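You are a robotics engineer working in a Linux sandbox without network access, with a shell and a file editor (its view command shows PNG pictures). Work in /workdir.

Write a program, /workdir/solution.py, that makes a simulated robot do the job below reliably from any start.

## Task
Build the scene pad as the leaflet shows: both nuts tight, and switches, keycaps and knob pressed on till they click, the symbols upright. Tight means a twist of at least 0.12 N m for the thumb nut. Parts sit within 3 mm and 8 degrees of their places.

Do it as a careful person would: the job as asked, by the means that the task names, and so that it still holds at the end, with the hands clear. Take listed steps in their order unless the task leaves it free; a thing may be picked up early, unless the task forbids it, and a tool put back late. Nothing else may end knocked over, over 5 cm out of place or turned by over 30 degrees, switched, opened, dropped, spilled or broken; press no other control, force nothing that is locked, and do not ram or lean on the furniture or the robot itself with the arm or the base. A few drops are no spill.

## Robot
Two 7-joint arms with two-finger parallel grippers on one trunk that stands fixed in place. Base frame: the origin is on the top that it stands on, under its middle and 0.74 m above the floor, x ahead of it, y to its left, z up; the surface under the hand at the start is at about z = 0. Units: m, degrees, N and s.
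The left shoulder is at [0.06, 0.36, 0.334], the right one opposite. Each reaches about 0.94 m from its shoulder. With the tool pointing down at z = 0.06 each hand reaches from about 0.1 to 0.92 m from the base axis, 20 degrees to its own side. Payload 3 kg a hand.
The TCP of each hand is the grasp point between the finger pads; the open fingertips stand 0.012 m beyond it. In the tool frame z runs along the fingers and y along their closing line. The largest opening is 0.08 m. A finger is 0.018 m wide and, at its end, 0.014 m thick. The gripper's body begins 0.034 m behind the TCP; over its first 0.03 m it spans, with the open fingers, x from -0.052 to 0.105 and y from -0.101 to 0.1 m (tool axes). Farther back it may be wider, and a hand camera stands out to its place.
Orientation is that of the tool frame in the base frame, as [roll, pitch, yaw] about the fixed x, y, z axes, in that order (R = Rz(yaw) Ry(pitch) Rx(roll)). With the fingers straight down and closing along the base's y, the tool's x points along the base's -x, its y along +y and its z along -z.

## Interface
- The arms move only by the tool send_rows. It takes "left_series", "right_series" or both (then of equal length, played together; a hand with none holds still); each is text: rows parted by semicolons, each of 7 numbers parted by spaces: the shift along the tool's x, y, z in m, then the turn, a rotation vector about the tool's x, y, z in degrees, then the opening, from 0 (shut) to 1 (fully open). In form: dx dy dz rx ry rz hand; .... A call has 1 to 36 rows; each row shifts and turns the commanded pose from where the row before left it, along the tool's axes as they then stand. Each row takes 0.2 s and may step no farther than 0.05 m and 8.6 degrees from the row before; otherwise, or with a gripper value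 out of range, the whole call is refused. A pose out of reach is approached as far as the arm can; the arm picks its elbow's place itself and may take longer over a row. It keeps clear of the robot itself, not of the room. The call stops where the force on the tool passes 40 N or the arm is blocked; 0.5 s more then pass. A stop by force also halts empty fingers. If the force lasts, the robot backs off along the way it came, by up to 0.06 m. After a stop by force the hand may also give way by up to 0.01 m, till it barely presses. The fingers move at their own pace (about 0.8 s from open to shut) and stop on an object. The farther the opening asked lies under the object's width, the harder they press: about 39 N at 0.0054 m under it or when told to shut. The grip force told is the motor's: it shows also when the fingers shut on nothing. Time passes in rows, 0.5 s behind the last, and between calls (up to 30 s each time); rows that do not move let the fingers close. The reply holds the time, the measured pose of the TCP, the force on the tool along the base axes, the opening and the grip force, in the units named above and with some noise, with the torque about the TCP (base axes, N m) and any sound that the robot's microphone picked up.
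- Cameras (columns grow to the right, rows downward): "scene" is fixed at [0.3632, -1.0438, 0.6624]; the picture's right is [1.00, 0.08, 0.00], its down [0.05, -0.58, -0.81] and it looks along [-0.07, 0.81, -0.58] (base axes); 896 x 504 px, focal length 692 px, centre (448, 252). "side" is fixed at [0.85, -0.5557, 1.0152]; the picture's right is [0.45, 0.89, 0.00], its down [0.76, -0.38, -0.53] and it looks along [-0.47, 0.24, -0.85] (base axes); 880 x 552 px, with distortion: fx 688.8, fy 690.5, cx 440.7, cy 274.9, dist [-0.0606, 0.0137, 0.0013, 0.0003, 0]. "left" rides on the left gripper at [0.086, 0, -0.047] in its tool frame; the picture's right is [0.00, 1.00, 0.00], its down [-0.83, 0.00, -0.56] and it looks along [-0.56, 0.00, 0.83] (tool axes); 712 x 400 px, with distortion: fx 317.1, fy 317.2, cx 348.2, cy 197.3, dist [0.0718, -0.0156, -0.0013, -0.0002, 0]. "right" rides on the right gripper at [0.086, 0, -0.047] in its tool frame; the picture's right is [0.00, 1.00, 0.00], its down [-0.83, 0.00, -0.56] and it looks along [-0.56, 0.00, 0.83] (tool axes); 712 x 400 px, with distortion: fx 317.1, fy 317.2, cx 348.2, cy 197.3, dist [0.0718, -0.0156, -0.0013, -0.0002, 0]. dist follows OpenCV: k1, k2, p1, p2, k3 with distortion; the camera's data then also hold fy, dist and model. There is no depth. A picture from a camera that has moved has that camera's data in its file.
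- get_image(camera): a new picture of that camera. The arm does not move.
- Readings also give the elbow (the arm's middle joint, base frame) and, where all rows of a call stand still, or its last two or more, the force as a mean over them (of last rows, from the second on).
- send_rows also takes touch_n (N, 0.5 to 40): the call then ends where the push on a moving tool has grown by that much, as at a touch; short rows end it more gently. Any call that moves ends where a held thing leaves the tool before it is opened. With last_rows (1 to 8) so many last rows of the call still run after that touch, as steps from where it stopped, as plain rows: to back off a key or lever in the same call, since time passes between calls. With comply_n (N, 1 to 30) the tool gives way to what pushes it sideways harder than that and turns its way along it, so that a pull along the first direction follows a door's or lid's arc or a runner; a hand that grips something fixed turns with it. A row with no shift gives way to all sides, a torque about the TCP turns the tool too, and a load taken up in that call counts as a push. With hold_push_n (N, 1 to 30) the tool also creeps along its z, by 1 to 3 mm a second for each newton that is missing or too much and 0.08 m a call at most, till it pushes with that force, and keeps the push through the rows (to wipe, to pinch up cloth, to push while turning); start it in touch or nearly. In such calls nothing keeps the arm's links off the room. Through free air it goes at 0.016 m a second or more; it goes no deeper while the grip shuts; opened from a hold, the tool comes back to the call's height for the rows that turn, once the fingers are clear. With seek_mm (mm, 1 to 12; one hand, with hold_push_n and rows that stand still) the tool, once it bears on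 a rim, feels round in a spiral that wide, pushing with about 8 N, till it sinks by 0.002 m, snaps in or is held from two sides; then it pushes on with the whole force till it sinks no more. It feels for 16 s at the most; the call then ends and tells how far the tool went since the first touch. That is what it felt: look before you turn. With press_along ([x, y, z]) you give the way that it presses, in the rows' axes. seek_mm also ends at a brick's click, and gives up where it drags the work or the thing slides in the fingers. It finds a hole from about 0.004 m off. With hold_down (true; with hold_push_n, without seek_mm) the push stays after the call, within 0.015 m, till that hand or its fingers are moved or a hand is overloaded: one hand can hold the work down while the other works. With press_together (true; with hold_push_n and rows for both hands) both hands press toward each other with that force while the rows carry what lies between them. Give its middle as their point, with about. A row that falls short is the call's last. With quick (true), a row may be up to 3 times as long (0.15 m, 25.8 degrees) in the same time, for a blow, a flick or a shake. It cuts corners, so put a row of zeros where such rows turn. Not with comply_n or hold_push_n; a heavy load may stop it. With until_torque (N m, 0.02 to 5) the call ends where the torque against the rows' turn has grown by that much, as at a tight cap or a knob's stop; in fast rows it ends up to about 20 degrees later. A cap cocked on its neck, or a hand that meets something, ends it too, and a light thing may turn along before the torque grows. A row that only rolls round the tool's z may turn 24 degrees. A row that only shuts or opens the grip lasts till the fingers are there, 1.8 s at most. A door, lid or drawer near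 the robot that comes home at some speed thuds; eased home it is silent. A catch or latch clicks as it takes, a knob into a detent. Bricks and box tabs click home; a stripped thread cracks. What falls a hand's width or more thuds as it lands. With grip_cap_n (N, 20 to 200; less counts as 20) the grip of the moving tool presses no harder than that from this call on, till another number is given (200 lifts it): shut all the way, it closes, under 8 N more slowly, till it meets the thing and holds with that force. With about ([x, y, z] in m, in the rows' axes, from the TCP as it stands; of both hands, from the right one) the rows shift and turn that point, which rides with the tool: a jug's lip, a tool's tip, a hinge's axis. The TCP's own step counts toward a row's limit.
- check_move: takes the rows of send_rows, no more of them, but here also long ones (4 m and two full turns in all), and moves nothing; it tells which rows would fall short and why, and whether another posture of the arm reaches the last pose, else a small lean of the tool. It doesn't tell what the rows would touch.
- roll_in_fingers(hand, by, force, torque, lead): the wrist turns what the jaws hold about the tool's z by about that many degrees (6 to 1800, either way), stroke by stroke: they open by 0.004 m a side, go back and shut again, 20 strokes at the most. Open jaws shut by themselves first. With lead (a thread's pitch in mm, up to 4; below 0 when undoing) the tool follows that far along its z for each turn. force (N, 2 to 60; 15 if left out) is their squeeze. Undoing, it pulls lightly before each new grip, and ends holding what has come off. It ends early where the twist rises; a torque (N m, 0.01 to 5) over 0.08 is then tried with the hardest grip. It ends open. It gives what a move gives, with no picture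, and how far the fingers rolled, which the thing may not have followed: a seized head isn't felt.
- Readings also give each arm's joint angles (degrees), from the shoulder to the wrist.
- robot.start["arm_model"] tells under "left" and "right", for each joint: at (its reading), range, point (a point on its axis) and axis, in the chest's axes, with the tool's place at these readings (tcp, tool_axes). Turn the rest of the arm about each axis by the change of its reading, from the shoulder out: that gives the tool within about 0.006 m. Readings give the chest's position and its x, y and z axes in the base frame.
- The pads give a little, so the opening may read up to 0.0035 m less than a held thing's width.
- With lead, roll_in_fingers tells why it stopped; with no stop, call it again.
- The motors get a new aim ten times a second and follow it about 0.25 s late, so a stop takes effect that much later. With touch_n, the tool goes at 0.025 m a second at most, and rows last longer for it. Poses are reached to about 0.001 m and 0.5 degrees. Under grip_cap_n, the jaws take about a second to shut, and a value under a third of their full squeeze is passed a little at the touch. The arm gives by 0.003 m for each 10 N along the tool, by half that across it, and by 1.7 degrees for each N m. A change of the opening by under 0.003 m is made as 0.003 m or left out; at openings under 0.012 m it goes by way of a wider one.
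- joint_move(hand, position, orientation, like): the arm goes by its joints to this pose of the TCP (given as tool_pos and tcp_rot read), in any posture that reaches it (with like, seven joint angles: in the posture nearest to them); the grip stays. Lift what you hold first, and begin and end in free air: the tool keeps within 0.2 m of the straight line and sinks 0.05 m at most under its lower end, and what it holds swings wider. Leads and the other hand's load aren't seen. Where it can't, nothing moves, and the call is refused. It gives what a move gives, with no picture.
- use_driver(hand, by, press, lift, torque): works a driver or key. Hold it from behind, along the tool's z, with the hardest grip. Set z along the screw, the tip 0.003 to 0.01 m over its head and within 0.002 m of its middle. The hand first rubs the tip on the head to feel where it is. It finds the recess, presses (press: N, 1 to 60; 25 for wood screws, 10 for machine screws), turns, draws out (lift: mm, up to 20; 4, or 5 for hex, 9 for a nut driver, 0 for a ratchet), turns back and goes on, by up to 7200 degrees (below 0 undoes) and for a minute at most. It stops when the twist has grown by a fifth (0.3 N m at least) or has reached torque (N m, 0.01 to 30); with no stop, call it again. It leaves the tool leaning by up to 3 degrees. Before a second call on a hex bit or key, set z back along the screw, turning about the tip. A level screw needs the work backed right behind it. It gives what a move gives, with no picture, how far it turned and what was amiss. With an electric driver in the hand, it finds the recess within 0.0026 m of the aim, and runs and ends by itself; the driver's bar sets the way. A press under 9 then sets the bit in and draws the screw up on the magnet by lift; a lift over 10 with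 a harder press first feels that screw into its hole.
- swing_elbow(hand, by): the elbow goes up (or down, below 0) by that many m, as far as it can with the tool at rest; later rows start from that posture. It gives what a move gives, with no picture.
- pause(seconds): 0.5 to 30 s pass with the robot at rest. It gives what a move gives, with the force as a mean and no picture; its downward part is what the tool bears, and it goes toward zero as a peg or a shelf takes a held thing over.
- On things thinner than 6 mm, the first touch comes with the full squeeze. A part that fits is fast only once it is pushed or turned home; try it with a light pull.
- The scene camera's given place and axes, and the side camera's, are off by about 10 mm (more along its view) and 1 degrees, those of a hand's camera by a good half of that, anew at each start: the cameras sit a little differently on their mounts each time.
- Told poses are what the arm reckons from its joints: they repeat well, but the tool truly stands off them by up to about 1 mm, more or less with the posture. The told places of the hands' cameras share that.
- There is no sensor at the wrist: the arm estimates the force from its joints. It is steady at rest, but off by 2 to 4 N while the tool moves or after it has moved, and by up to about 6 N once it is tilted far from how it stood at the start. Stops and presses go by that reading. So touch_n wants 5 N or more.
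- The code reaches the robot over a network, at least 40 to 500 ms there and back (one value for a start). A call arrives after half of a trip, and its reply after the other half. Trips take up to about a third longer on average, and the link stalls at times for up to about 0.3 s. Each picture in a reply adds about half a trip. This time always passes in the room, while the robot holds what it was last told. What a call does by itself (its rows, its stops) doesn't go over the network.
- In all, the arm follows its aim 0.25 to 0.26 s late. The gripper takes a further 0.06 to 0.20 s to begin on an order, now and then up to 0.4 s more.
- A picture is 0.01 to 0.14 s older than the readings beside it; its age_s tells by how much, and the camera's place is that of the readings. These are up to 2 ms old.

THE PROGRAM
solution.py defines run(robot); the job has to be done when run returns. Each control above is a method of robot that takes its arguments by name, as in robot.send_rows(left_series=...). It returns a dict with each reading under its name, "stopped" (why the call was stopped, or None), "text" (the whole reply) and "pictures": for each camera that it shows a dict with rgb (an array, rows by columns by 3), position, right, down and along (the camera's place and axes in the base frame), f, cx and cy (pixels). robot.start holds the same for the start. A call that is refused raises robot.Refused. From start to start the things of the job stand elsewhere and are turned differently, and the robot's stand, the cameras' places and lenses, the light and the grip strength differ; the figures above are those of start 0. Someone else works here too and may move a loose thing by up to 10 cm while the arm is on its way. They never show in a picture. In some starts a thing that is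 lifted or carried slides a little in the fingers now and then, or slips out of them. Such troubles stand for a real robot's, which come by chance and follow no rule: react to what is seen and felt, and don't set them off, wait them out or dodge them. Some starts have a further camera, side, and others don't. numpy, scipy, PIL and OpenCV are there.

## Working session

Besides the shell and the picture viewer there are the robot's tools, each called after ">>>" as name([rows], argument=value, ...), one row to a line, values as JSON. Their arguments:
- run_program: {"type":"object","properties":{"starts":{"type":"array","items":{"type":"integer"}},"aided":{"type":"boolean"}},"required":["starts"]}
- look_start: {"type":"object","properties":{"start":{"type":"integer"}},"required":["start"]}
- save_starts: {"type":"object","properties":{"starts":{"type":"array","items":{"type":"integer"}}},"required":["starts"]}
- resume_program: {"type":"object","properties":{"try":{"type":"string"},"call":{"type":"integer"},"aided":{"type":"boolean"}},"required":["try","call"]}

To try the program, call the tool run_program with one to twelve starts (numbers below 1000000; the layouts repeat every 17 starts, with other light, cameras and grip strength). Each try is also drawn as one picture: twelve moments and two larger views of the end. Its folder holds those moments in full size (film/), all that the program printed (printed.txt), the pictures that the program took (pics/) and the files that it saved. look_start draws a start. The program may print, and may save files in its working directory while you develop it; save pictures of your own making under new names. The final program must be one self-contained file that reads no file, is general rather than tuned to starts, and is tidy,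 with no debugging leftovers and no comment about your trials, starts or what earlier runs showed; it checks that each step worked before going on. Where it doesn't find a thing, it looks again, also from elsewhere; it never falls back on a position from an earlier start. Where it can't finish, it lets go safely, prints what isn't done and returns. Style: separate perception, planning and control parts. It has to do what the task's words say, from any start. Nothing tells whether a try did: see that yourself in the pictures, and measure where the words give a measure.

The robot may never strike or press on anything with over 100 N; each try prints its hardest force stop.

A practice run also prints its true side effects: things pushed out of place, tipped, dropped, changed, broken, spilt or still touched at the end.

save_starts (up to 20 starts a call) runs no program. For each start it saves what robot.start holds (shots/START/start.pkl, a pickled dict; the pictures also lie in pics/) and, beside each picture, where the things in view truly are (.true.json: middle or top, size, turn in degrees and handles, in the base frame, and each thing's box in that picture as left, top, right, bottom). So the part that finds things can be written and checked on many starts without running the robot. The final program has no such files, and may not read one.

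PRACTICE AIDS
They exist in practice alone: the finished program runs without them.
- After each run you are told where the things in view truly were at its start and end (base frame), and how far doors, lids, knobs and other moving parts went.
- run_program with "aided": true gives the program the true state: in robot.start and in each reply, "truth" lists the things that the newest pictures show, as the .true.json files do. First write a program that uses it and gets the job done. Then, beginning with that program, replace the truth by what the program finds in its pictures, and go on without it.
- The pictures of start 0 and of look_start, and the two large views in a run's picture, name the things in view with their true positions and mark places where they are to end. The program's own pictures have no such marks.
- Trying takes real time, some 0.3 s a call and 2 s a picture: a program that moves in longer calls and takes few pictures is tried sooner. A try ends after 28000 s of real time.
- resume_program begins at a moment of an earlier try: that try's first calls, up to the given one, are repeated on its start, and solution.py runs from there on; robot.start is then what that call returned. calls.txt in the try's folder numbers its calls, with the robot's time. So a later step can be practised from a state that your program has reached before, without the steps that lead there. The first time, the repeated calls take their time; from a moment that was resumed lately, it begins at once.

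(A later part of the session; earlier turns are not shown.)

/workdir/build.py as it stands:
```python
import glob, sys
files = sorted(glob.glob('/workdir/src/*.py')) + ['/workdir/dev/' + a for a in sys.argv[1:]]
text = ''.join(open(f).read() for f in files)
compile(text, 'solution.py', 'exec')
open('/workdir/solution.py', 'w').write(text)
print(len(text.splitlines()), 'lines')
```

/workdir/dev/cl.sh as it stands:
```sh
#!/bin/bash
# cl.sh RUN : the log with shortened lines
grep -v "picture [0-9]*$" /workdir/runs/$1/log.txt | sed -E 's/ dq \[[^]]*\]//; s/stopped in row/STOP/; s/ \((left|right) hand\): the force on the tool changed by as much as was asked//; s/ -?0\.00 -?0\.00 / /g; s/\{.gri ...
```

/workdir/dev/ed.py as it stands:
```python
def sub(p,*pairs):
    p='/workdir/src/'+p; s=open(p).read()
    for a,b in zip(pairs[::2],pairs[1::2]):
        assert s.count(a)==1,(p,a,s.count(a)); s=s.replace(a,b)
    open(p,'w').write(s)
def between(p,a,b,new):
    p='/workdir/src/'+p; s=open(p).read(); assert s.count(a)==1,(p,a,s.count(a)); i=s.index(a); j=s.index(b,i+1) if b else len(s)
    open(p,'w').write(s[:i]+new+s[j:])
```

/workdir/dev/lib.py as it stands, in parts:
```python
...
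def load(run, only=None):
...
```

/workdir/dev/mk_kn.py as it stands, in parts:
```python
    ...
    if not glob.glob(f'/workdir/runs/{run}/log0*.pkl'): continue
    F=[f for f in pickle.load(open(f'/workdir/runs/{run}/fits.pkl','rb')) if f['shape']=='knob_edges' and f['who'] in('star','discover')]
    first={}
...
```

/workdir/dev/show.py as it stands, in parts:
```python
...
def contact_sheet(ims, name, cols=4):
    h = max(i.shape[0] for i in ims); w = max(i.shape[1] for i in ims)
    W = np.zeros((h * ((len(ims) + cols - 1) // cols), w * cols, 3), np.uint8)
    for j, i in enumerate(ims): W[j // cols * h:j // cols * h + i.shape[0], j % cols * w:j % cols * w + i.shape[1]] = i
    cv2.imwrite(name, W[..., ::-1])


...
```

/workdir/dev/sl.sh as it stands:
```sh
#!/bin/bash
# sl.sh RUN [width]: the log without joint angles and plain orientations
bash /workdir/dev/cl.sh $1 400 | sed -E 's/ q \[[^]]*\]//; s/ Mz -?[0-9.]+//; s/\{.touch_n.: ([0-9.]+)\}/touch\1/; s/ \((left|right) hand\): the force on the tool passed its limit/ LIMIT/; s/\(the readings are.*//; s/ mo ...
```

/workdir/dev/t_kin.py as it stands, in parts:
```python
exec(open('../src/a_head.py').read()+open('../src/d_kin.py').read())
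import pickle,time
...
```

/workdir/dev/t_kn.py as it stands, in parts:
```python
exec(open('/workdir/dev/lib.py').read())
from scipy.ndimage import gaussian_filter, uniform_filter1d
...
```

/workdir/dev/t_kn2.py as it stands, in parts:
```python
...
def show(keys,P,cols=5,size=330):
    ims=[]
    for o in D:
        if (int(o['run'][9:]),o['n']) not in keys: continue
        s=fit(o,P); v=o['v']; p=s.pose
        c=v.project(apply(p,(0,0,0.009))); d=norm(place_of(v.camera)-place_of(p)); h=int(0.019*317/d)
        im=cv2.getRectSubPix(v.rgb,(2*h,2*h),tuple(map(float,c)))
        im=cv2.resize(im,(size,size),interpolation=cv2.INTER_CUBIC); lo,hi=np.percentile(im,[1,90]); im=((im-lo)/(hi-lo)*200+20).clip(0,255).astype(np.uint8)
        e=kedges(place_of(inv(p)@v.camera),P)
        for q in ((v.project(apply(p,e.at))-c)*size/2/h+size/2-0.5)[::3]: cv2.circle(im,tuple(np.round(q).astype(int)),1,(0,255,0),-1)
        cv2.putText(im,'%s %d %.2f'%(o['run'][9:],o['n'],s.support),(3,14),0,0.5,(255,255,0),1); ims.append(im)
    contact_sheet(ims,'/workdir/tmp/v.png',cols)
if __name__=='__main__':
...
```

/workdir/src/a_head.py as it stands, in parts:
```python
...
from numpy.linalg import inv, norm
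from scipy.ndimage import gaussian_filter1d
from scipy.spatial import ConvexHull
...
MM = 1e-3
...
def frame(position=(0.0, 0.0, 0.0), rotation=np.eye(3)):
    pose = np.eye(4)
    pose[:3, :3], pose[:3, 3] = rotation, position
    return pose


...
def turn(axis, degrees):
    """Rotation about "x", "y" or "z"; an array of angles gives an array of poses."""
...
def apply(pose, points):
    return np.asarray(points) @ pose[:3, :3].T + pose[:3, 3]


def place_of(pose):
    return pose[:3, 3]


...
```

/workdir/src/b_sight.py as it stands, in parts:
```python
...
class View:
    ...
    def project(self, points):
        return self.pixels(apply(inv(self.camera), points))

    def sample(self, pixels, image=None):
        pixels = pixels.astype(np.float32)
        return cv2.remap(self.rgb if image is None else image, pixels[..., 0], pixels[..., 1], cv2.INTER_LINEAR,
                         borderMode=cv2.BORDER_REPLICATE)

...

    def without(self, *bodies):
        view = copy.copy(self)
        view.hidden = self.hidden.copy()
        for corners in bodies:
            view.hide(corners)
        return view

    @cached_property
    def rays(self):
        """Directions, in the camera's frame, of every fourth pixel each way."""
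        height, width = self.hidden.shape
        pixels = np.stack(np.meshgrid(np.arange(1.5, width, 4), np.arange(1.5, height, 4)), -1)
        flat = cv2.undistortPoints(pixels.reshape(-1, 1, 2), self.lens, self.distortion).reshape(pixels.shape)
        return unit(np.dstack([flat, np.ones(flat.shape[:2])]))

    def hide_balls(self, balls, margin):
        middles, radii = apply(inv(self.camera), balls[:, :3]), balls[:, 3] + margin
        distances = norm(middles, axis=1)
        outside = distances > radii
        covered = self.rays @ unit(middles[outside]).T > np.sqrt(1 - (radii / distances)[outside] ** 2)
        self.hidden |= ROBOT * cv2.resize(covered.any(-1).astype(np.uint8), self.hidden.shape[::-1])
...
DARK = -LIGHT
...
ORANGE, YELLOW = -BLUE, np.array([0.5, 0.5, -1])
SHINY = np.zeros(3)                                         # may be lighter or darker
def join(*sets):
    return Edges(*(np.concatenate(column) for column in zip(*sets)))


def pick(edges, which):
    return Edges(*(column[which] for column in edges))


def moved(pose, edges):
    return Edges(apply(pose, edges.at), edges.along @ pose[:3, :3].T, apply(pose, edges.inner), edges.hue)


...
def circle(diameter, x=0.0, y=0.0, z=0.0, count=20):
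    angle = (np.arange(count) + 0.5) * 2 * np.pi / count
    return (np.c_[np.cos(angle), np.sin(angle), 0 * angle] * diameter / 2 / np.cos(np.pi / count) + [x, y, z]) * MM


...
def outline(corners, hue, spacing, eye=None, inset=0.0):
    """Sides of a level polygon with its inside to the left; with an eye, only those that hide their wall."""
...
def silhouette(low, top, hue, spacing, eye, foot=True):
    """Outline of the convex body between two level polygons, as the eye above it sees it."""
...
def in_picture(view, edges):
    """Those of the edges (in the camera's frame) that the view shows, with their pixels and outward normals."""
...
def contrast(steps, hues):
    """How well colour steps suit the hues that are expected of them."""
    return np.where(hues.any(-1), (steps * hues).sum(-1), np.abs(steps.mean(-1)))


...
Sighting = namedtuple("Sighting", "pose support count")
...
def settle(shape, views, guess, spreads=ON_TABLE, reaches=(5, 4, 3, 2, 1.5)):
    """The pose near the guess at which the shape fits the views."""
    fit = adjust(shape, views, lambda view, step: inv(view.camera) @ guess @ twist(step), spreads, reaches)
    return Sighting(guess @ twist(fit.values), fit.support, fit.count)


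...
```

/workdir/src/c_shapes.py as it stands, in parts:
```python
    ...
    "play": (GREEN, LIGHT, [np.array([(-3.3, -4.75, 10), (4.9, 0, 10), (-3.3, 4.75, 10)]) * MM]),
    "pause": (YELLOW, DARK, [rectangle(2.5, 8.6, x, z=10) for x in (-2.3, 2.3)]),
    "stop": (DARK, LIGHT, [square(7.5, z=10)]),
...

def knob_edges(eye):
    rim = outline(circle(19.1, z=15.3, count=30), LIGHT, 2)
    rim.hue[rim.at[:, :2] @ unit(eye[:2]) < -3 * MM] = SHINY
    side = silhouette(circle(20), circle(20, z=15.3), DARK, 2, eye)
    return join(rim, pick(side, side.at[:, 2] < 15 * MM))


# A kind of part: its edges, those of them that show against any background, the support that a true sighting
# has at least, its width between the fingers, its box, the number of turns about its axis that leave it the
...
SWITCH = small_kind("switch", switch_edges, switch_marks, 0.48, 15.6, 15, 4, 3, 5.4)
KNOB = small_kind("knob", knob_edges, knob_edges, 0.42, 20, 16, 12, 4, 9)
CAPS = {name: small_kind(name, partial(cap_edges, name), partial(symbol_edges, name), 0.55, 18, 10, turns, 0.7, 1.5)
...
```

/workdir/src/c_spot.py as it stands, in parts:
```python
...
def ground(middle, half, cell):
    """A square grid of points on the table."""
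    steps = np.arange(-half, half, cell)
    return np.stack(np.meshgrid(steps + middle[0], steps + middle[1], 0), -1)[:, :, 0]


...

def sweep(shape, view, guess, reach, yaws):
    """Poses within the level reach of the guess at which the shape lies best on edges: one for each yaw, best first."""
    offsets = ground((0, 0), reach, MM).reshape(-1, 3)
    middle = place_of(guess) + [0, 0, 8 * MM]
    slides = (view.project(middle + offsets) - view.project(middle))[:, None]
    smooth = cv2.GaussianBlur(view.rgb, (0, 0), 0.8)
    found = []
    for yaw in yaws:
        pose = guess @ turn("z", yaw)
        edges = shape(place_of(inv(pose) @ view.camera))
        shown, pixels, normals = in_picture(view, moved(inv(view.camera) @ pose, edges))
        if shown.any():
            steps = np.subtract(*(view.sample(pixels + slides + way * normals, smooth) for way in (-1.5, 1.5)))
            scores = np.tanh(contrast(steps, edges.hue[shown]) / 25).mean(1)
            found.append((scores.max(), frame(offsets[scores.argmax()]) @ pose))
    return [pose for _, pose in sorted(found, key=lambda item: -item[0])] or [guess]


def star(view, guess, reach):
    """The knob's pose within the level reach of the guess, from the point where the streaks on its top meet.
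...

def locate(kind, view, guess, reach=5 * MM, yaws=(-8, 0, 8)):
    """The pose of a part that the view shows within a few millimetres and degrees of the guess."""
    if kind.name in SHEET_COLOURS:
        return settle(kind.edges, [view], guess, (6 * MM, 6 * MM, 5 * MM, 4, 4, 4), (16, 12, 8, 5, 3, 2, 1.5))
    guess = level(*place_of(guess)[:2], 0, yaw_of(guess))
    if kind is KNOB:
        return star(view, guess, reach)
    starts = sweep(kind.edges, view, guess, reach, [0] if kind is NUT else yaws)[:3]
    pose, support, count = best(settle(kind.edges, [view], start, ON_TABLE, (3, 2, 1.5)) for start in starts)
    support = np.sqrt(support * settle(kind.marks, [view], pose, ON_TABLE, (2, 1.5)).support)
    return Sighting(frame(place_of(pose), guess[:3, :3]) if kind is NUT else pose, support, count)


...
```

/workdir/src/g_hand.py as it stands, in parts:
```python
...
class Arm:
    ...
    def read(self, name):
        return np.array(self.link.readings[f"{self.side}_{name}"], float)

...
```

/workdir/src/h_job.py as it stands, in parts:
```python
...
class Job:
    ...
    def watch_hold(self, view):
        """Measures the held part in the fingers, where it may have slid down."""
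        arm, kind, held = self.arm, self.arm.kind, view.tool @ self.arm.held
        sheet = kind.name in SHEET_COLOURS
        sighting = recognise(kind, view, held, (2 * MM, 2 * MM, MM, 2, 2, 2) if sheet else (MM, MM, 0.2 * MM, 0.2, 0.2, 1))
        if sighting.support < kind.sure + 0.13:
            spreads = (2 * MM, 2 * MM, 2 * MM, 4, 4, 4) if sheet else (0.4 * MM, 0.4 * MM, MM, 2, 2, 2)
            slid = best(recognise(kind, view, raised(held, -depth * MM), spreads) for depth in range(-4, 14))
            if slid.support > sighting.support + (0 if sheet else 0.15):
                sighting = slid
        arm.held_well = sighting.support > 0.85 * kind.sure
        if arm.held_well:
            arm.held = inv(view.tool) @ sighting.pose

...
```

```bash
cd /workdir; cat > tmp/e.py <<'E'
exec(open('/workdir/dev/ed.py').read())
between('c_shapes.py','def knob_edges(eye):','# A kind of part','''def knob_edges(eye):
    side = silhouette(circle(19.8, count=72), circle(19.8, z=15.2, count=72), SHINY, 0.85, eye)
    return join(outline(circle(18.3, z=16, count=66), SHINY, 0.85), pick(side, side.at[:, 2] < 15 * MM))


''')
sub('c_shapes.py','knob_edges, knob_edges, 0.42,','knob_edges, knob_edges, 0.48,')
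sub('a_head.py','import gaussian_filter1d','import gaussian_filter, gaussian_filter1d, uniform_filter1d')
between('c_spot.py','def sweep(','def locate(','''def steps_across(shape, view, pose, offsets, width):
    """The colour steps across the shape's visible edges (offsets x edges x 3) as it is shifted, and their hues."""
    middle = apply(pose, (0, 0, 8 * MM))
    slides = (view.project(middle + offsets) - view.project(middle)).reshape(-1, 1, 2)
    edges = shape(place_of(inv(pose) @ view.camera))
    shown, pixels, normals = in_picture(view, moved(inv(view.camera) @ pose, edges))
    if shown.sum() < 8:
        return np.zeros((*offsets.shape[:-1], 1, 3)), SHINY[None]
    steps = np.subtract(*(view.sample(pixels + slides + way * normals, view.smooth) for way in (-width, width)))
    return steps.reshape(*offsets.shape[:-1], -1, 3), edges.hue[shown]


def sweep(shape, view, guess, reach, yaws):
    """Poses within the level reach of the guess at which the shape lies best on edges: one for each yaw, best first."""
    offsets, found = ground((0, 0), reach, MM).reshape(-1, 3), []
    for pose in guess @ turn("z", np.array(yaws)):
        scores = np.tanh(contrast(*steps_across(shape, view, pose, offsets, 1.5)) / 25).mean(1)
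        found.append((scores.max(), frame(offsets[scores.argmax()]) @ pose))
    return [pose for _, pose in sorted(found, key=lambda item: -item[0])]


def faint_fit(shape, view, guess, reach):
    """The pose, within the level reach of the guess, of a thing that mirrors what is round it.

    Its edges are faint and of any colour, so the steps are averaged along them and count by how far they stand
    out from the steps beside them.
    """
    offsets = ground((0, 0), reach + 2 * MM, 0.4 * MM)
    steps = uniform_filter1d(steps_across(shape, view, guess, offsets, 0.9)[0], 6, axis=2)
    sizes = norm(steps - gaussian_filter(steps, (3, 3, 0, 0)), axis=-1)
    scores = (sizes / (gaussian_filter(sizes, (4, 4, 0)) + 3)).mean(-1)
    scores = (scores - np.median(scores)) * (np.abs(offsets).max(-1) <= reach)
    peak = norm(offsets - offsets.reshape(-1, 3)[scores.argmax()], axis=-1) < 0.6 * MM
    weights = np.maximum(scores[peak] - 0.6 * scores.max(), 1e-9)
    return Sighting(frame(np.average(offsets[peak], 0, weights)) @ guess, scores.max(), sizes.shape[-1])


def recognise(kind, view, guess, spreads):
    """The pose of a part near the guess, whatever is behind it."""
    return faint_fit(knob_edges, view, guess, 3 * spreads[0]) if kind is KNOB else settle(kind.marks, [view], guess, spreads)


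''')
sub('c_spot.py','''        return star(view, guess, reach)
''','''        return faint_fit(kind.edges, view, guess, reach)
''')
sub('b_sight.py','''    @cached_property
    def rays(self):''','''    @cached_property
    def smooth(self):
        return cv2.GaussianBlur(self.rgb, (0, 0), 0.7)

    @cached_property
    def rays(self):''')
sub('h_job.py','''        if sighting.support < kind.sure + 0.13:''','''        if sighting.support < kind.sure + 0.13 or kind is KNOB:''')
E
python tmp/e.py; python build.py
for s in 22 23 12; do echo "=== $s"; bash dev/sl.sh 043_start$s 170 | sed -n '/> mount (pause cap)/,/> mount (knob)/p' | grep -v "^ #" | grep -v "outlook\|to_seat\|try_to_take\|genexpr\|find (\|< find\|< examine" | head -48; done
```

```text
2098 lines
=== 22
> mount (pause cap) 
> examine (pause [242.20 -403.79 0.00 | 0.00]) 
 discover pause 47 [242.32 -406.80 -1.12 | -0.01 0.02 127.45] 0.96/84 from [247.53 -402.00 0.00 | 0.00]
< aside (Plan(62 l [0.00 4.46 14.70 | -180.00 12.00 -90.00]) Plan(64 l [0.00 7.46 14.70 | -180.00 12.00 -90.00]) Plan(119 r [0.00 7.46 14.70 | -180.00 12.00 -90.00]) ..4)
< out_of_corner (Plan(62 l [0.00 4.46 14.70 | -180.00 12.00 -90.00]) Plan(64 l [0.00 7.46 14.70 | -180.00 12.00 -90.00]) Plan(119 r [0.00 7.46 14.70 | -180.00 12.00 -90.0
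> move_aside (pause [242.32 -406.80 -1.12 | -0.01 0.02 127.45] (Plan(62 l [0.00 4.46 14.70 | -180.00 12.00 -90.00]) Plan(64 l [0.00 7.46 14.70 | -180.00 12.00 -90.00]) Pl
> take (pause [242.32 -406.80 -1.12 | -0.01 0.02 127.45] Plan(62 l [0.00 4.46 14.70 | -180.00 12.00 -90.00])) 
 fit locate symbol_edges pause [48] [242.88 -406.31 -0.93 | -0.01 0.00 127.20] 1.00/28 moved [0.00 -0.10 -0.08 | -0.28]
 fit locate symbol_edges pause [49] [242.97 -405.84 -0.12 | -0.01 -0.02 127.05] 1.00/28 moved [-0.04 0.27 -0.14 | 0.39]
< touch False 0.0s
< touch True 0.0s
 fit recognise symbol_edges pause [50] [255.74 -396.21 86.61 | -0.02 -0.03 127.16] 1.00/28 moved [0.22 2.21 0.33 | -0.01 0.00 0.54]
> set_down ([429.87 -150.75 0.00 | -90.52]) 
 fit recognise symbol_edges pause [51] [412.44 -150.24 87.67 | 0.12 0.17 -90.56] 0.18/28 moved [0.35 1.12 0.15 | 0.02]
 fit recognise symbol_edges pause [51] [411.36 -149.91 92.46 | 0.23 0.44 -90.62] 0.07/28 moved [0.03 0.04 0.94 | 0.12 0.28 -0.04]
 fit recognise symbol_edges pause [51] [411.33 -149.78 90.71 | 0.14 -0.28 -90.72] 0.07/28 moved [-0.10 0.00 0.19 | 0.02 -0.45 -0.14]
 fit recognise symbol_edges pause [51] [411.26 -149.61 88.13 | -0.03 -0.50 -90.74] 0.14/28 moved [-0.26 -0.07 -1.39 | -0.14 -0.67 -0.16]
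 fit recognise symbol_edges pause [51] [411.31 -149.60 88.09 | 0.07 -0.40 -90.63] 0.14/28 moved [-0.28 -0.02 -0.43 | -0.04 -0.56 -0.05]
 fit recognise symbol_edges pause [51] [411.34 -150.10 88.05 | 0.19 0.55 -90.64] 0.14/28 moved [0.23 0.02 0.53 | 0.08 0.38 -0.07]
 fit recognise symbol_edges pause [51] [411.31 -150.13 86.31 | 0.26 1.81 -90.54] 0.11/28 moved [0.26 -0.02 -0.21 | 0.15 1.64 0.03]
 fit recognise symbol_edges pause [51] [411.29 -150.25 84.91 | -0.50 1.60 -90.55] 0.18/28 moved [0.38 -0.04 -0.61 | -0.62 1.43 0.02]
 fit recognise symbol_edges pause [51] [411.34 -150.26 84.89 | -0.49 1.57 -90.55] 0.18/28 moved [0.38 0.01 0.37 | -0.61 1.40 0.03]
 fit recognise symbol_edges pause [51] [411.39 -149.90 84.73 | 0.19 0.05 -90.49] 0.07/28 moved [0.02 0.06 1.21 | 0.08 -0.11 0.09]
 fit recognise symbol_edges pause [51] [411.33 -149.88 82.52 | 0.11 0.17 -90.58] 0.00/28 moved [0.00 | 0.00]
 fit recognise symbol_edges pause [51] [411.32 -150.13 81.71 | 0.12 1.21 -90.65] 0.04/28 moved [0.25 -0.00 0.19 | 0.01 1.05 -0.07]
 fit recognise symbol_edges pause [51] [411.32 -150.18 80.72 | 0.16 1.44 -91.00] 0.04/28 moved [0.31 -0.00 0.20 | 0.05 1.28 -0.42]
 fit recognise symbol_edges pause [51] [411.33 -149.88 79.52 | 0.11 0.17 -90.58] 0.00/28 moved [0.00 | 0.00]
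 fit recognise symbol_edges pause [51] [411.32 -150.08 78.67 | 0.11 1.03 -90.52] 0.04/28 moved [0.21 0.00 0.15 | -0.01 0.86 0.06]
 fit recognise symbol_edges pause [51] [411.38 -149.48 78.20 | -0.28 -1.65 -90.81] 0.07/28 moved [-0.40 0.05 0.68 | -0.39 -1.82 -0.23]
 fit recognise symbol_edges pause [51] [411.23 -149.52 75.17 | 1.03 -1.22 -90.87] 0.14/28 moved [-0.35 -0.11 -1.35 | 0.92 -1.39 -0.29]
 fit recognise symbol_edges pause [51] [411.29 -149.50 75.03 | 0.45 -1.31 -90.93] 0.11/28 moved [-0.38 -0.04 -0.49 | 0.33 -1.48 -0.35]
 fit recognise symbol_edges pause [51] [411.36 -149.49 74.90 | -0.10 -1.32 -90.91] 0.11/28 moved [-0.38 0.03 0.38 | -0.22 -1.49 -0.33]
< touch True 0.0s
> examine (pause [428.60 -151.33 -0.00 | 0.00]) 
 discover pause 52 [427.49 -146.09 -0.73 | 0.01 -0.00 88.19] 0.91/84 from [425.10 -146.37 0.00 | 0.00]
> take (pause [427.49 -146.09 -0.73 | 0.01 -0.00 88.19] Plan(37 l [0.00 -0.00 13.10 | 180.00 0.00 -0.00])) 
 fit locate symbol_edges pause [53] [426.32 -146.87 -0.75 | 0.01 -0.01 88.31] 1.00/28 moved [-0.13 -0.14 -0.18 | 0.48]
 fit locate symbol_edges pause [54] [426.19 -146.98 -0.35 | 0.03 -0.02 87.86] 1.00/28 moved [-0.51 -0.02 -0.37 | 0.00 -0.01 0.89]
< touch True 0.0s
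 fit recognise symbol_edges pause [55] [425.74 -148.46 71.53 | 0.02 -0.01 86.80] 0.93/28 moved [-1.25 0.21 0.09 | -0.01 -0.01 -0.18]
> insert (pause cap [6.00 17.50 27.10 | 180.00]) 
 fit recognise symbol_edges pause [56] [292.97 -154.94 71.21 | -0.09 -0.48 89.34] 0.54/28 moved [0.03 0.23 0.03 | -0.00 0.03 -0.05]
 fit recognise symbol_edges pause [56] [293.38 -154.95 74.91 | 0.34 -0.41 89.05] 0.25/28 moved [0.02 -0.17 -0.27 | 0.42 0.10 -0.33]
 fit recognise symbol_edges pause [56] [293.38 -155.03 74.83 | 0.34 -0.79 89.07] 0.25/28 moved [-0.06 -0.17 0.65 | 0.42 -0.28 -0.32]
 fit recognise symbol_edges pause [56] [293.15 -155.00 72.62 | -0.76 -5.87 89.59] 0.36/28 moved [-0.03 0.06 -0.56 | -0.67 -5.36 0.19]
 fit recognise symbol_edges pause [56] [293.03 -154.85 71.33 | -0.01 0.24 90.20] 0.57/28 moved [0.11 0.18 -0.85 | 0.08 0.75 0.82]
 fit recognise symbol_edges pause [56] [293.03 -154.93 71.26 | 0.02 0.12 90.25] 0.64/28 moved [0.04 0.18 0.09 | 0.11 0.63 0.87]
 fit recognise symbol_edges pause [56] [293.03 -155.01 71.13 | 0.02 -0.35 90.31] 0.64/28 moved [-0.04 0.17 0.95 | 0.12 0.16 0.92]
=== 23
> mount (pause cap) 
> examine (pause [332.53 -405.60 0.00 | 0.00]) 
 discover pause 67 [329.83 -410.53 0.36 | 27.27] 1.00/84 from [330.80 -406.35 0.00 | 0.00]
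< aside (Plan(32 l [-0.00 -7.46 14.70 | 180.00 12.00 90.00]) Plan(35 l [-0.00 -7.46 14.70 | 180.00 12.00 90.00]) Plan(36 l [-0.00 -7.46 14.70 | 180.00 12.00 90.00]) ..16)
< out_of_corner (Plan(32 l [-0.00 -7.46 14.70 | 180.00 12.00 90.00]) Plan(35 l [-0.00 -7.46 14.70 | 180.00 12.00 90.00]) Plan(36 l [-0.00 -7.46 14.70 | 180.00 12.00 90.00
> move_aside (pause [329.83 -410.53 0.36 | 27.27] (Plan(32 l [-0.00 -7.46 14.70 | 180.00 12.00 90.00]) Plan(35 l [-0.00 -7.46 14.70 | 180.00 12.00 90.00]) Plan(36 l [-0.0
> take (pause [329.83 -410.53 0.36 | 27.27] Plan(32 l [-0.00 -7.46 14.70 | 180.00 12.00 90.00])) 
 fit locate symbol_edges pause [68] [330.39 -409.84 0.03 | 0.00 0.01 27.13] 1.00/28 moved [0.02 0.13 0.01 | 0.24]
 fit locate symbol_edges pause [69] [329.94 -409.30 1.38 | 0.01 -0.03 27.35] 1.00/28 moved [0.00 -0.15 -0.13 | -0.27]
< touch False 0.0s
< touch True 0.0s
 fit recognise symbol_edges pause [70] [322.19 -396.09 86.85 | -0.01 0.09 27.57] 1.00/28 moved [-0.73 -1.92 0.27 | -0.03]
> set_down ([323.22 -114.52 0.00 | -2.36]) 
 fit recognise symbol_edges pause [71] [323.03 -96.40 86.71 | -0.01 0.18 -2.62] 0.89/28 moved [0.00 -0.03 0.08 | -0.01 0.00 0.04]
< touch True 0.0s
> examine (pause [322.91 -115.05 0.00 | 0.00]) 
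 discover pause 72 [323.38 -114.02 0.26 | -0.00 0.01 -2.97] 1.00/86 from [324.70 -111.77 0.00 | 0.00]
> take (pause [323.38 -114.02 0.26 | -0.00 0.01 -2.97] Plan(12 l [-0.00 0.00 13.10 | 180.00 0.00 180.00])) 
 fit locate symbol_edges pause [73] [325.00 -113.24 -0.30 | -3.10] 1.00/28 moved [0.02 0.04 -0.06 | -0.14]
 fit locate symbol_edges pause [74] [324.51 -113.17 1.05 | 0.02 0.01 -3.12] 1.00/28 moved [0.02 0.03 -0.01 | -0.02]
< touch True 0.0s
! SETBACK in take the pause slipped out of the fingers
> recover () 
> mount (pause cap) 
> left_in_seat (pause cap) 
 fit track_pad built_edges [75] [276.13 -252.36 0.67 | -0.10 0.18 -92.35] 0.99/146 moved [-0.34 0.62 -0.32 | -0.10 0.18 0.01]
> examine (pause [323.69 -117.20 0.00 | 0.00]) 
 discover pause 76 [326.05 -115.81 -0.12 | 0.01 -0.00 -3.23] 1.00/86 from [322.59 -116.29 0.00 | 0.00]
> take (pause [326.05 -115.81 -0.12 | 0.01 -0.00 -3.23] Plan(22 l [0.00 -0.00 13.10 | 180.00 0.00 -0.00])) 
 fit locate symbol_edges pause [77] [324.20 -115.45 0.72 | -0.00 0.01 -3.49] 1.00/28 moved [0.11 0.04 0.12 | -0.15]
 fit locate symbol_edges pause [78] [321.98 -114.94 1.11 | -0.01 0.00 -2.51] 0.64/28 moved [0.13 0.00 0.10 | -0.54]
< touch True 0.0s
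 fit recognise symbol_edges pause [79] [320.61 -114.53 72.07 | -0.02 -0.01 -2.02] 0.43/28 moved [-1.38 0.00 0.09 | -0.00 -0.01 -0.06]
 fit recognise symbol_edges pause [79] [322.00 -114.58 76.10 | -0.05 1.59 -1.99] 0.43/28 moved [0.02 0.00 0.12 | -0.04 1.60 -0.03]
 fit recognise symbol_edges pause [79] [321.92 -114.58 75.95 | -0.20 1.08 -2.08] 0.43/28 moved [-0.07 0.00 0.97 | -0.19 1.08 -0.12]
 fit recognise symbol_edges pause [79] [322.07 -114.58 73.22 | 0.13 1.08 -1.87] 0.61/28 moved [0.09 0.00 -0.76 | 0.15 1.08 0.09]
 fit recognise symbol_edges pause [79] [321.99 -114.58 72.92 | -0.12 -0.21 -2.02] 0.43/28 moved [-0.00 -0.00 -0.05 | -0.11 -0.21 -0.06]
 fit recognise symbol_edges pause [79] [321.90 -114.58 72.84 | -0.14 -0.37 -2.02] 0.43/28 moved [-0.09 0.00 0.86 | -0.13 -0.37 -0.07]
 fit recognise symbol_edges pause [79] [322.12 -114.59 69.91 | -0.10 1.33 -2.00] 0.43/28 moved [0.13 -0.00 -1.07 | -0.09 1.33 -0.04]
 fit recognise symbol_edges pause [79] [322.02 -114.58 69.83 | -0.08 1.23 -1.99] 0.43/28 moved [0.04 -0.00 -0.14 | -0.06 1.23 -0.03]
 fit recognise symbol_edges pause [79] [321.93 -114.58 69.77 | -0.08 1.16 -1.99] 0.43/28 moved [-0.06 0.00 0.79 | -0.07 1.17 -0.03]
 fit recognise symbol_edges pause [79] [322.13 -114.59 66.63 | -0.07 0.32 -2.03] 0.43/28 moved [0.15 -0.00 -1.35 | -0.06 0.33 -0.07]
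 fit recognise symbol_edges pause [79] [322.04 -114.58 66.55 | -0.08 0.25 -2.03] 0.43/28 moved [0.05 -0.00 -0.43 | -0.07 0.25 -0.08]
 fit recognise symbol_edges pause [79] [321.94 -114.58 66.47 | -0.07 0.09 -2.03] 0.43/28 moved [-0.05 0.00 0.49 | -0.06 0.09 -0.07]
 fit recognise symbol_edges pause [79] [321.84 -114.58 66.39 | -0.10 0.04 -2.04] 0.43/28 moved [-0.15 0.00 1.41 | -0.09 0.05 -0.09]
 fit recognise symbol_edges pause [79] [322.07 -114.59 63.28 | -0.59 0.17 -2.37] 0.21/28 moved [0.08 -0.00 -0.69 | -0.57 0.17 -0.41]
 fit recognise symbol_edges pause [79] [321.96 -114.58 63.19 | -0.60 -0.06 -2.38] 0.21/28 moved [-0.02 0.00 0.21 | -0.59 -0.05 -0.42]
 fit recognise symbol_edges pause [79] [321.86 -114.57 63.09 | -0.59 -0.28 -2.36] 0.21/28 moved [-0.13 0.00 1.11 | -0.57 -0.27 -0.40]
=== 12
> mount (pause cap) 
> examine (pause [247.62 -354.88 0.00 | 0.00]) 
 discover pause 56 [245.53 -362.43 -0.91 | 0.00 -0.01 172.88] 0.99/84 from [250.34 -356.41 0.00 | 0.00]
< aside (Plan(41 l [7.46 0.00 14.70 | 180.00 12.00 180.00]) Plan(41 l [3.72 0.00 15.57 | 180.00 22.00 180.00]) Plan(47 l [2.17 0.42 15.94 | 180.00 -30.00 11.00]) ..16) 0.
< out_of_corner (Plan(41 l [7.46 0.00 14.70 | 180.00 12.00 180.00]) Plan(41 l [3.72 0.00 15.57 | 180.00 22.00 180.00]) Plan(47 l [2.17 0.42 15.94 | 180.00 -30.00 11.00]) 
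> move_aside (pause [245.53 -362.43 -0.91 | 0.00 -0.01 172.88] (Plan(41 l [7.46 0.00 14.70 | 180.00 12.00 180.00]) Plan(41 l [3.72 0.00 15.57 | 180.00 22.00 180.00]) Plan
> take (pause [245.53 -362.43 -0.91 | 0.00 -0.01 172.88] Plan(41 l [7.46 0.00 14.70 | 180.00 12.00 180.00])) 
 fit locate symbol_edges pause [57] [245.92 -360.65 -0.16 | 173.17] 1.00/28 moved [0.05 -0.05 -0.12 | 0.17]
 fit locate symbol_edges pause [58] [247.63 -360.69 1.27 | 0.02 0.00 172.90] 0.89/28 moved [0.11 -0.02 -0.07 | 0.01 0.00 -1.03]
< touch False 0.0s
< touch True 0.0s
 fit recognise symbol_edges pause [59] [264.67 -361.95 86.70 | 0.01 -0.09 173.99] 0.61/28 moved [-0.09 | -0.01 -0.02 0.04]
 fit recognise symbol_edges pause [59] [264.60 -361.94 90.18 | -0.01 -0.03 173.95] 0.04/28 moved [-0.02 -0.00 -0.51 | -0.02 0.04 0.01]
 fit recognise symbol_edges pause [59] [264.59 -361.94 89.34 | 0.32 0.51 173.86] 0.36/28 moved [-0.01 -0.00 -0.36 | 0.30 0.58 -0.09]
 fit recognise symbol_edges pause [59] [264.60 -361.94 88.08 | 0.26 0.41 173.87] 0.71/28 moved [-0.02 0.00 -0.61 | 0.24 0.48 -0.08]
 fit recognise symbol_edges pause [59] [264.56 -361.94 88.07 | 0.24 0.41 173.88] 0.71/28 moved [0.02 -0.00 0.37 | 0.22 0.48 -0.07]
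 fit recognise symbol_edges pause [59] [264.59 -361.94 86.69 | -0.18 -0.60 174.01] 0.64/28 moved [-0.01 0.00 -0.01 | -0.20 -0.53 0.06]
 fit recognise symbol_edges pause [59] [264.54 -361.94 86.67 | -0.19 -0.56 174.01] 0.61/28 moved [0.04 0.00 0.97 | -0.21 -0.49 0.07]
 fit recognise symbol_edges pause [59] [264.56 -361.94 85.17 | -0.06 -0.09 173.97] 0.21/28 moved [0.02 -0.00 0.47 | -0.07 -0.02 0.02]
 fit recognise symbol_edges pause [59] [264.59 -361.94 83.52 | -0.02 -0.26 173.96] 0.04/28 moved [-0.01 -0.00 -0.17 | -0.04 -0.19 0.02]
 fit recognise symbol_edges pause [59] [264.60 -361.94 82.39 | -0.03 -0.23 173.96] 0.04/28 moved [-0.02 0.00 -0.30 | -0.04 -0.16 0.01]
 fit recognise symbol_edges pause [59] [264.60 -361.94 81.35 | 0.03 -0.07 173.94] 0.04/28 moved [-0.02 0.00 -0.35 | 0.02 0.00 -0.01]
 fit recognise symbol_edges pause [59] [264.61 -361.94 80.26 | -0.04 -0.30 173.97] 0.04/28 moved [-0.03 -0.00 -0.44 | -0.06 -0.23 0.02]
 fit recognise symbol_edges pause [59] [264.58 -361.73 79.70 | 0.93 0.05 174.12] 0.07/28 moved [0.02 -0.21 0.00 | 0.91 0.12 0.17]
 fit recognise symbol_edges pause [59] [264.63 -361.96 77.86 | 0.00 -0.12 173.94] 0.11/28 moved [-0.05 0.01 -0.84 | -0.01 -0.05 -0.00]
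 fit recognise symbol_edges pause [59] [264.57 -361.95 77.80 | -0.01 0.03 173.95] 0.07/28 moved [0.01 0.01 0.10 | -0.02 0.10 -0.00]
 fit recognise symbol_edges pause [59] [264.50 -362.09 77.74 | -0.80 0.16 173.84] 0.04/28 moved [0.07 0.16 1.04 | -0.82 0.23 -0.10]
 fit recognise symbol_edges pause [59] [264.64 -361.95 74.90 | 0.42 -0.54 173.75] 0.21/28 moved [-0.06 0.00 -0.80 | 0.40 -0.47 -0.20]
 fit recognise symbol_edges pause [59] [264.57 -361.94 74.79 | 0.41 -0.02 173.76] 0.21/28 moved [0.01 -0.00 0.09 | 0.39 0.05 -0.19]
 fit recognise symbol_edges pause [59] [264.51 -361.93 74.68 | 0.46 0.50 173.74] 0.21/28 moved [0.08 -0.00 0.99 | 0.45 0.57 -0.21]
> set_down ([323.34 84.18 0.00 | 161.97]) 
 fit recognise symbol_edges pause [60] [341.80 77.62 87.38 | -0.07 -0.09 162.16] 0.14/28 moved [-0.09 | -0.00 -0.01 0.02]
 fit recognise symbol_edges pause [60] [341.72 77.64 91.39 | -0.07 -0.08 162.15] 0.00/28 moved [0.00 | 0.00]
 fit recognise symbol_edges pause [60] [341.80 77.85 90.16 | 0.69 -0.16 161.98] 0.21/28 moved [-0.01 -0.22 -0.23 | 0.75 -0.08 -0.17]
 fit recognise symbol_edges pause [60] [341.74 77.64 88.86 | 0.20 -0.00 162.08] 0.25/28 moved [-0.02 0.00 -0.53 | 0.27 0.08 -0.06]
 fit recognise symbol_edges pause [60] [341.70 77.65 88.84 | 0.31 -0.08 162.04] 0.25/28 moved [0.02 -0.00 0.45 | 0.38 0.01 -0.10]
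 fit recognise symbol_edges pause [60] [341.73 77.64 87.34 | 0.01 -0.56 162.13] 0.18/28 moved [-0.01 -0.00 -0.05 | 0.08 -0.47 -0.01]
 fit recognise symbol_edges pause [60] [341.74 77.64 86.01 | 0.85 -0.60 161.83] 0.29/28 moved [-0.02 0.00 -0.38 | 0.92 -0.52 -0.32]
 fit recognise symbol_edges pause [60] [341.70 77.65 85.98 | 1.14 -0.52 161.73] 0.29/28 moved [0.03 -0.00 0.59 | 1.21 -0.43 -0.42]
 fit recognise symbol_edges pause [60] [341.66 77.44 84.29 | -2.12 -0.08 162.29] 0.21/28 moved [-0.00 0.22 -0.10 | -2.05 0.01 0.14]
 fit recognise symbol_edges pause [60] [341.66 77.66 84.39 | -0.09 1.22 162.16] 0.21/28 moved [0.06 0.00 1.00 | -0.02 1.30 0.02]
 fit recognise symbol_edges pause [60] [341.65 77.66 83.78 | 0.29 -0.10 162.02] 0.04/28 moved [0.08 0.00 1.39 | 0.36 -0.01 -0.13]
 fit recognise symbol_edges pause [60] [341.64 77.67 82.83 | -0.21 0.16 162.20] 0.07/28 moved [0.08 -0.00 1.44 | -0.15 0.25 0.05]
 fit recognise symbol_edges pause [60] [341.71 77.65 80.69 | -0.76 -0.41 162.41] 0.07/28 moved [0.01 -0.00 0.30 | -0.69 -0.33 0.26]
 fit recognise symbol_edges pause [60] [341.74 77.64 79.11 | -0.06 -0.09 162.14] 0.04/28 moved [-0.02 0.00 -0.28 | 0.01 -0.01 -0.00]
 fit recognise symbol_edges pause [60] [341.68 77.66 79.07 | -0.10 -0.06 162.16] 0.04/28 moved [0.04 -0.00 0.68 | -0.03 0.02 0.01]
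 fit recognise symbol_edges pause [60] [341.65 77.66 78.53 | -0.22 0.16 162.21] 0.04/28 moved [0.07 0.00 1.14 | -0.15 0.24 0.06]
 fit recognise symbol_edges pause [60] [341.82 77.83 75.62 | 1.02 -0.51 162.22] 0.29/28 moved [-0.04 -0.20 -0.77 | 1.09 -0.43 0.08]
```

```bash
cd /workdir; cat > dev/pv.py <<'E'
exec(open('/workdir/dev/lib.py').read())
# pv.py RUN:n,n,.. : crops round the first fit in these views
ims=[]
for arg in sys.argv[1:]:
    run,ns=arg.split(':'); ns=[int(n) for n in ns.split(',')]
    F=pickle.load(open(f'/workdir/runs/{run}/fits.pkl','rb')); V=load(run,set(ns))
    for n in ns:
        f=[f for f in F if f['views']==[n] and f['who']!='track_pad'][0]; v=V[n]; p=f['pose']
        c=v.project(apply(p,(0,0,0.007))); d=norm(place_of(v.camera)-place_of(p)); h=int(0.022*317/d)
        im=cv2.getRectSubPix(v.rgb,(2*h,2*h),tuple(map(float,c)))
        im=cv2.resize(im,(270,270),interpolation=cv2.INTER_CUBIC).clip(0,255).astype(np.uint8)
        cv2.putText(im,'%s %d %.2f'%(run[9:],n,f['support']),(3,14),0,0.5,(255,0,255),1); ims.append(im)
contact_sheet(ims,'/workdir/tmp/v.png',6)
E
python dev/pv.py 043_start22:49,50,51,54,55,56 043_start23:73,74,77,78,79,80 043_start12:58,59,60,61,62,63
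```

```text
(no output)
```

View /workdir/tmp/v.png

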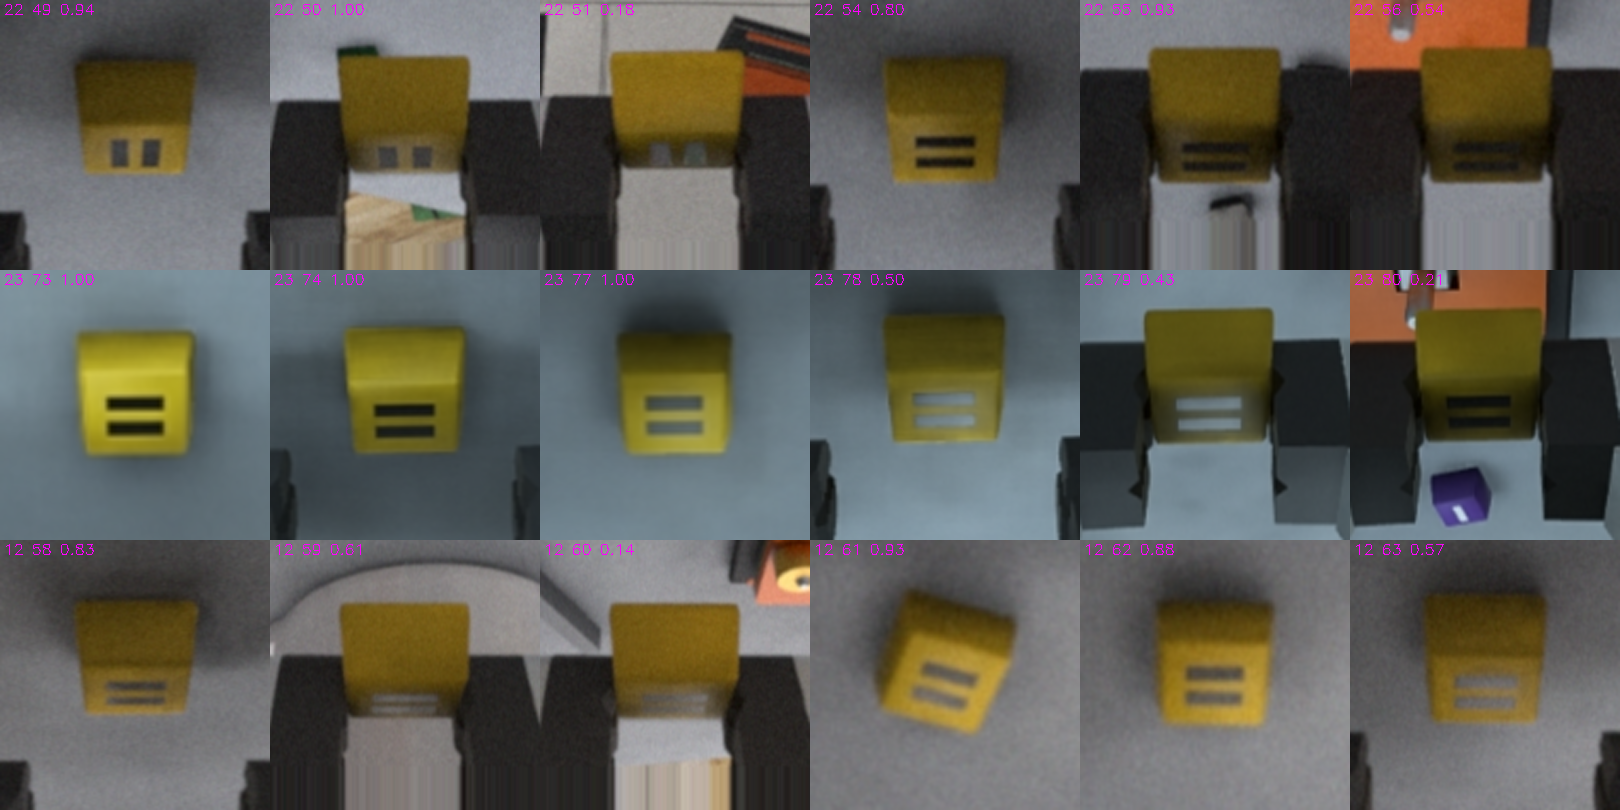

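```bash
cd /workdir; cat > tmp/e.py <<'E'
exec(open('/workdir/dev/ed.py').read())
sub('c_shapes.py','"pause": (YELLOW, DARK, [','"pause": (YELLOW, -YELLOW / 2, [')
E
python tmp/e.py
bash dev/sl.sh 043_start23 190 | sed -n '/> mount (pause cap)/,$p' | grep -v "outlook\|to_seat\|try_to_take\|genexpr\|find (\|< find\|< examine\|star \|fit recognise" | awk '/> take/{n++} n==2' | sed -n '8,24p'; echo ......;  bash dev/sl.sh 043_start23 190 | sed -n '/> insert (pause cap/,$p' | grep -v "outlook\|to_seat\|try_to_take\|genexpr\|find (\|< find\|< examine\|star \|fit recognise" | head -24; echo; bash dev/sl.sh 043_start23 190 | sed -n '/> insert (knob/,$p' | grep "track_pad\|SETBACK" | head -8; for s in 26 12 14; do echo == $s; bash dev/sl.sh 043_start$s 190 | grep -B4 -A2 LIMIT; done
```

```text
 #371 778.7 l 2 rows [325.6 -113.0 32.0] [-179.9 0.1 177.0] F [-0.7 -0.2 0.4] gap 29.8 
 #372 780.4 l 5 rows [324.9 -113.8 30.3] [179.7 0.3 176.9] F [-0.3 -0.2 0.3] gap 29.8 
 #373 784.5 l 19 rows touch5 [324.8 -113.6 13.0] [179.7 0.3 176.9] F [-0.3 1.6 -0.1] gap 29.8 STOP 17
 #374 785.9 l 4 rows touch5 [324.7 -113.9 12.9] [179.7 0.3 176.9] F [-0.6 1.2 0.1] gap 29.8 STOP 3
< touch True 0.0s
 #375 787.0 l 2 rows [324.7 -113.9 13.9] [179.7 0.3 176.9] F [0.0 0.9 -0.9] gap 29.8 
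 #376 788.1 l 1 rows grip [324.9 -113.5 13.9] [179.5 0.0 176.9] F [0.3 1.0 -1.0] gap 17.0 
 #377 789.8 l 5 rows [325.0 -113.7 26.1] [179.5 0.0 176.9] F [0.6 0.2 -2.1] gap 17.0 
 #378 791.1 l 5 rows [324.3 -114.1 76.5] [179.6 0.1 176.9] F [-0.1 0.5 -0.8] gap 0.0 STOP 4 (left hand): the held thing left the tool; the commanded pose is now the measured one
 #379 792.4 r pause {'seconds': 0.6} [206.3 -202.7 744.5] [-180.0 -22.1 -133.1] F [-0.4 -0.2 0.1] gap 27.6 
! SETBACK in take the pause slipped out of the fingers
> recover () 
 #380 793.5 l 2 rows [324.1 -114.0 84.9] [179.5 0.0 176.9] F [0.3 0.5 -1.3] gap 0.0 
> mount (pause cap) 
> left_in_seat (pause cap) 
 #381 795.5 l joint [294.7 -259.8 105.4] [-180.0 -0.2 179.8] F [1.0 -0.2 -0.8] gap 0.0 
 fit track_pad built_edges [75] [276.13 -252.36 0.67 | -0.10 0.18 -92.35] 0.99/146 moved [-0.34 0.62 -0.32 | -0.10 0.18 0.01]
......
> insert (pause cap [6.00 17.50 27.10 | 180.00]) 
 #400 825.8 l 13 rows [291.5 -259.8 84.4] [179.8 -1.2 87.1] F [0.8 0.7 -0.9] gap 17.0 
 fit track_pad built_edges [80] [276.06 -252.49 1.48 | 0.29 0.09 -92.34] 0.96/118 moved [0.13 -0.07 0.80 | 0.29 0.09 0.01]
 #402 827.4 l 2 rows [295.0 -260.4 84.8] [-179.5 -1.0 87.6] F [0.1 0.2 -0.3] gap 17.0 
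 #403 828.8 l 3 rows [294.6 -259.8 61.4] [-179.5 -1.0 87.6] F [-0.4 -0.7 0.3] gap 17.0 
 #404 830.3 l 4 rows [294.6 -259.3 49.2] [-179.5 -1.0 87.6] F [-0.2 -0.9 0.2] gap 17.0 
 fit track_pad built_edges [81] [275.64 -252.50 1.13 | 0.27 0.02 -92.36] 0.85/88 moved [0.03 -0.42 -0.34 | 0.27 0.02 -0.02]
 #406 832.4 l 5 rows [294.4 -259.0 49.2] [-179.5 -1.0 87.1] F [-0.4 -1.0 -1.4] gap 17.0 
 #407 834.1 l 5 rows [294.1 -259.5 49.1] [-179.5 -1.0 87.6] F [0.6 -1.3 -1.2] gap 17.0 
 #408 835.1 l 5 rows [294.1 -259.1 52.3] [-179.5 -1.1 87.6] F [0.2 -0.4 -2.5] gap 0.0 STOP 3 (left hand): the held thing left the tool; the commanded pose is now the measured one
 #409 836.5 r pause {'seconds': 0.6} [206.3 -202.7 744.5] [-180.0 -22.1 -133.1] F [-0.4 0.0 0.0] gap 27.6 
! SETBACK in insert the pause slipped out of the fingers
> recover () 
 #410 838.0 l 4 rows [294.5 -259.6 85.3] [-179.5 -1.0 87.6] F [0.8 0.3 -1.3] gap 0.0 
> mount (knob) 
> examine (knob [366.77 -160.66 0.00 | 0.00]) 
 #411 839.6 l joint [367.1 -156.1 85.6] [-179.8 0.1 90.0] F [-0.2 -1.6 0.4] gap 0.0 
 discover knob 82 [363.27 -166.66 0.00 | 0.00] 1.01/64 from [366.77 -160.66 0.00 | 0.00]
> take (knob [363.27 -166.66 0.00 | 0.00] Plan(8 l [0.00 0.00 16.40 | 180.00 0.00 60.00])) 
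 #413 841.9 l joint [363.3 -166.6 85.3] [180.0 0.1 59.7] F [0.7 0.1 -0.5] gap 0.0 
 #414 843.2 l 1 rows grip [363.4 -166.5 85.1] [180.0 0.1 59.8] F [0.7 0.1 -0.5] gap 32.0 
 #416 check every row is in reach
 #417 845.4 l 4 rows [364.3 -165.1 34.1] [180.0 0.1 59.8] F [0.9 0.2 -0.4] gap 32.0 
 #419 846.9 l 2 rows [363.7 -166.3 34.4] [180.0 0.1 59.8] F [1.4 0.1 -0.6] gap 32.0 

 fit track_pad built_edges [86] [275.57 -252.44 1.26 | 0.10 0.12 -92.29] 0.61/127 moved [-0.06 -0.07 0.12 | 0.10 0.12 0.07]
 fit track_pad built_edges [86] [275.57 -252.44 1.26 | 0.10 0.13 -92.29] 0.61/127 moved [-0.06 -0.07 0.13 | 0.10 0.13 0.07]
 fit track_pad built_edges [87] [275.39 -252.39 1.21 | 0.22 -0.01 -92.32] 0.50/113 moved [-0.04 -0.18 -0.05 | 0.22 -0.01 -0.03]
 fit track_pad built_edges [87] [275.39 -252.39 1.20 | 0.22 -0.01 -92.32] 0.50/113 moved [-0.04 -0.18 -0.06 | 0.22 -0.01 -0.03]
 fit track_pad built_edges [87] [274.48 -241.77 0.25 | 0.03 -0.01 -97.90] 0.06/109 moved [0.33 -0.05 0.25 | 0.03 -0.01 -1.61]
 fit track_pad built_edges [87] [275.89 -239.27 1.19 | 0.01 -0.01 -92.33] 0.27/108 moved [-2.30 1.07 1.19 | 0.01 -0.01 3.96]
 fit track_pad built_edges [88] [275.85 -252.42 1.28 | 0.12 -0.09 -92.35] 0.67/149 moved [-0.03 0.28 0.02 | 0.12 -0.09 -0.06]
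 fit track_pad built_edges [88] [275.85 -252.41 1.30 | 0.12 -0.10 -92.35] 0.67/149 moved [-0.04 0.28 0.03 | 0.12 -0.10 -0.06]
== 26
== 12
 #190 300.1 l 5 rows [233.0 70.0 55.1] [-180.0 0.6 119.5] F [1.2 2.4 -0.3] gap 16.3 
 #191 301.7 l 5 rows [232.1 71.0 55.0] [-179.9 0.1 119.5] F [0.1 2.8 1.3] gap 16.3 
 #192 303.4 l 5 rows [232.7 70.5 54.9] [-179.9 0.1 119.5] F [-0.6 -1.4 -0.6] gap 16.3 
 #193 305.1 l 5 rows [232.2 70.2 55.2] [-179.9 0.1 119.5] F [0.4 0.1 -0.6] gap 16.3 
 #194 307.0 l 17 rows touch5 [231.9 70.7 51.3] [-179.9 0.1 119.5] F [1.1 0.8 0.2] gap 16.3 STOP 7 LIMIT at 40 N 
 #195 308.1 l 13 rows touch5 [232.0 70.6 51.4] [-179.9 0.1 119.5] F [0.8 1.1 -0.2] gap 16.3 STOP 2
< touch True 0.0s
== 14
 fit recognise nut_marks [41] [289.80 -80.40 38.08 | -0.16 -0.17 -60.22] 0.93/27 moved [0.06 -0.00 -0.03 | 0.03 0.01 0.00]
 fit track_pad built_edges [41] [276.27 -150.08 1.35 | -0.07 -0.01 -90.45] 0.78/32 moved [0.18 -0.18 0.01 | -0.07 -0.01 -0.27]
 #186 266.2 l 5 rows [289.1 -80.7 56.1] [179.9 -0.3 59.7] F [1.5 -0.1 0.3] gap 16.5 
 #187 267.8 l 5 rows [288.9 -80.6 56.3] [179.8 0.0 59.4] F [0.1 -1.0 -0.7] gap 16.5 
 #188 269.5 l 17 rows touch5 [288.9 -80.7 51.5] [179.8 0.0 59.4] F [0.0 1.1 0.5] gap 16.5 STOP 6 LIMIT at 40 N 
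 #189 270.7 l 13 rows touch5 [288.9 -80.7 51.5] [179.8 0.0 59.4] F [-0.4 0.8 1.3] gap 16.5 STOP 3
< touch True 0.0s
```

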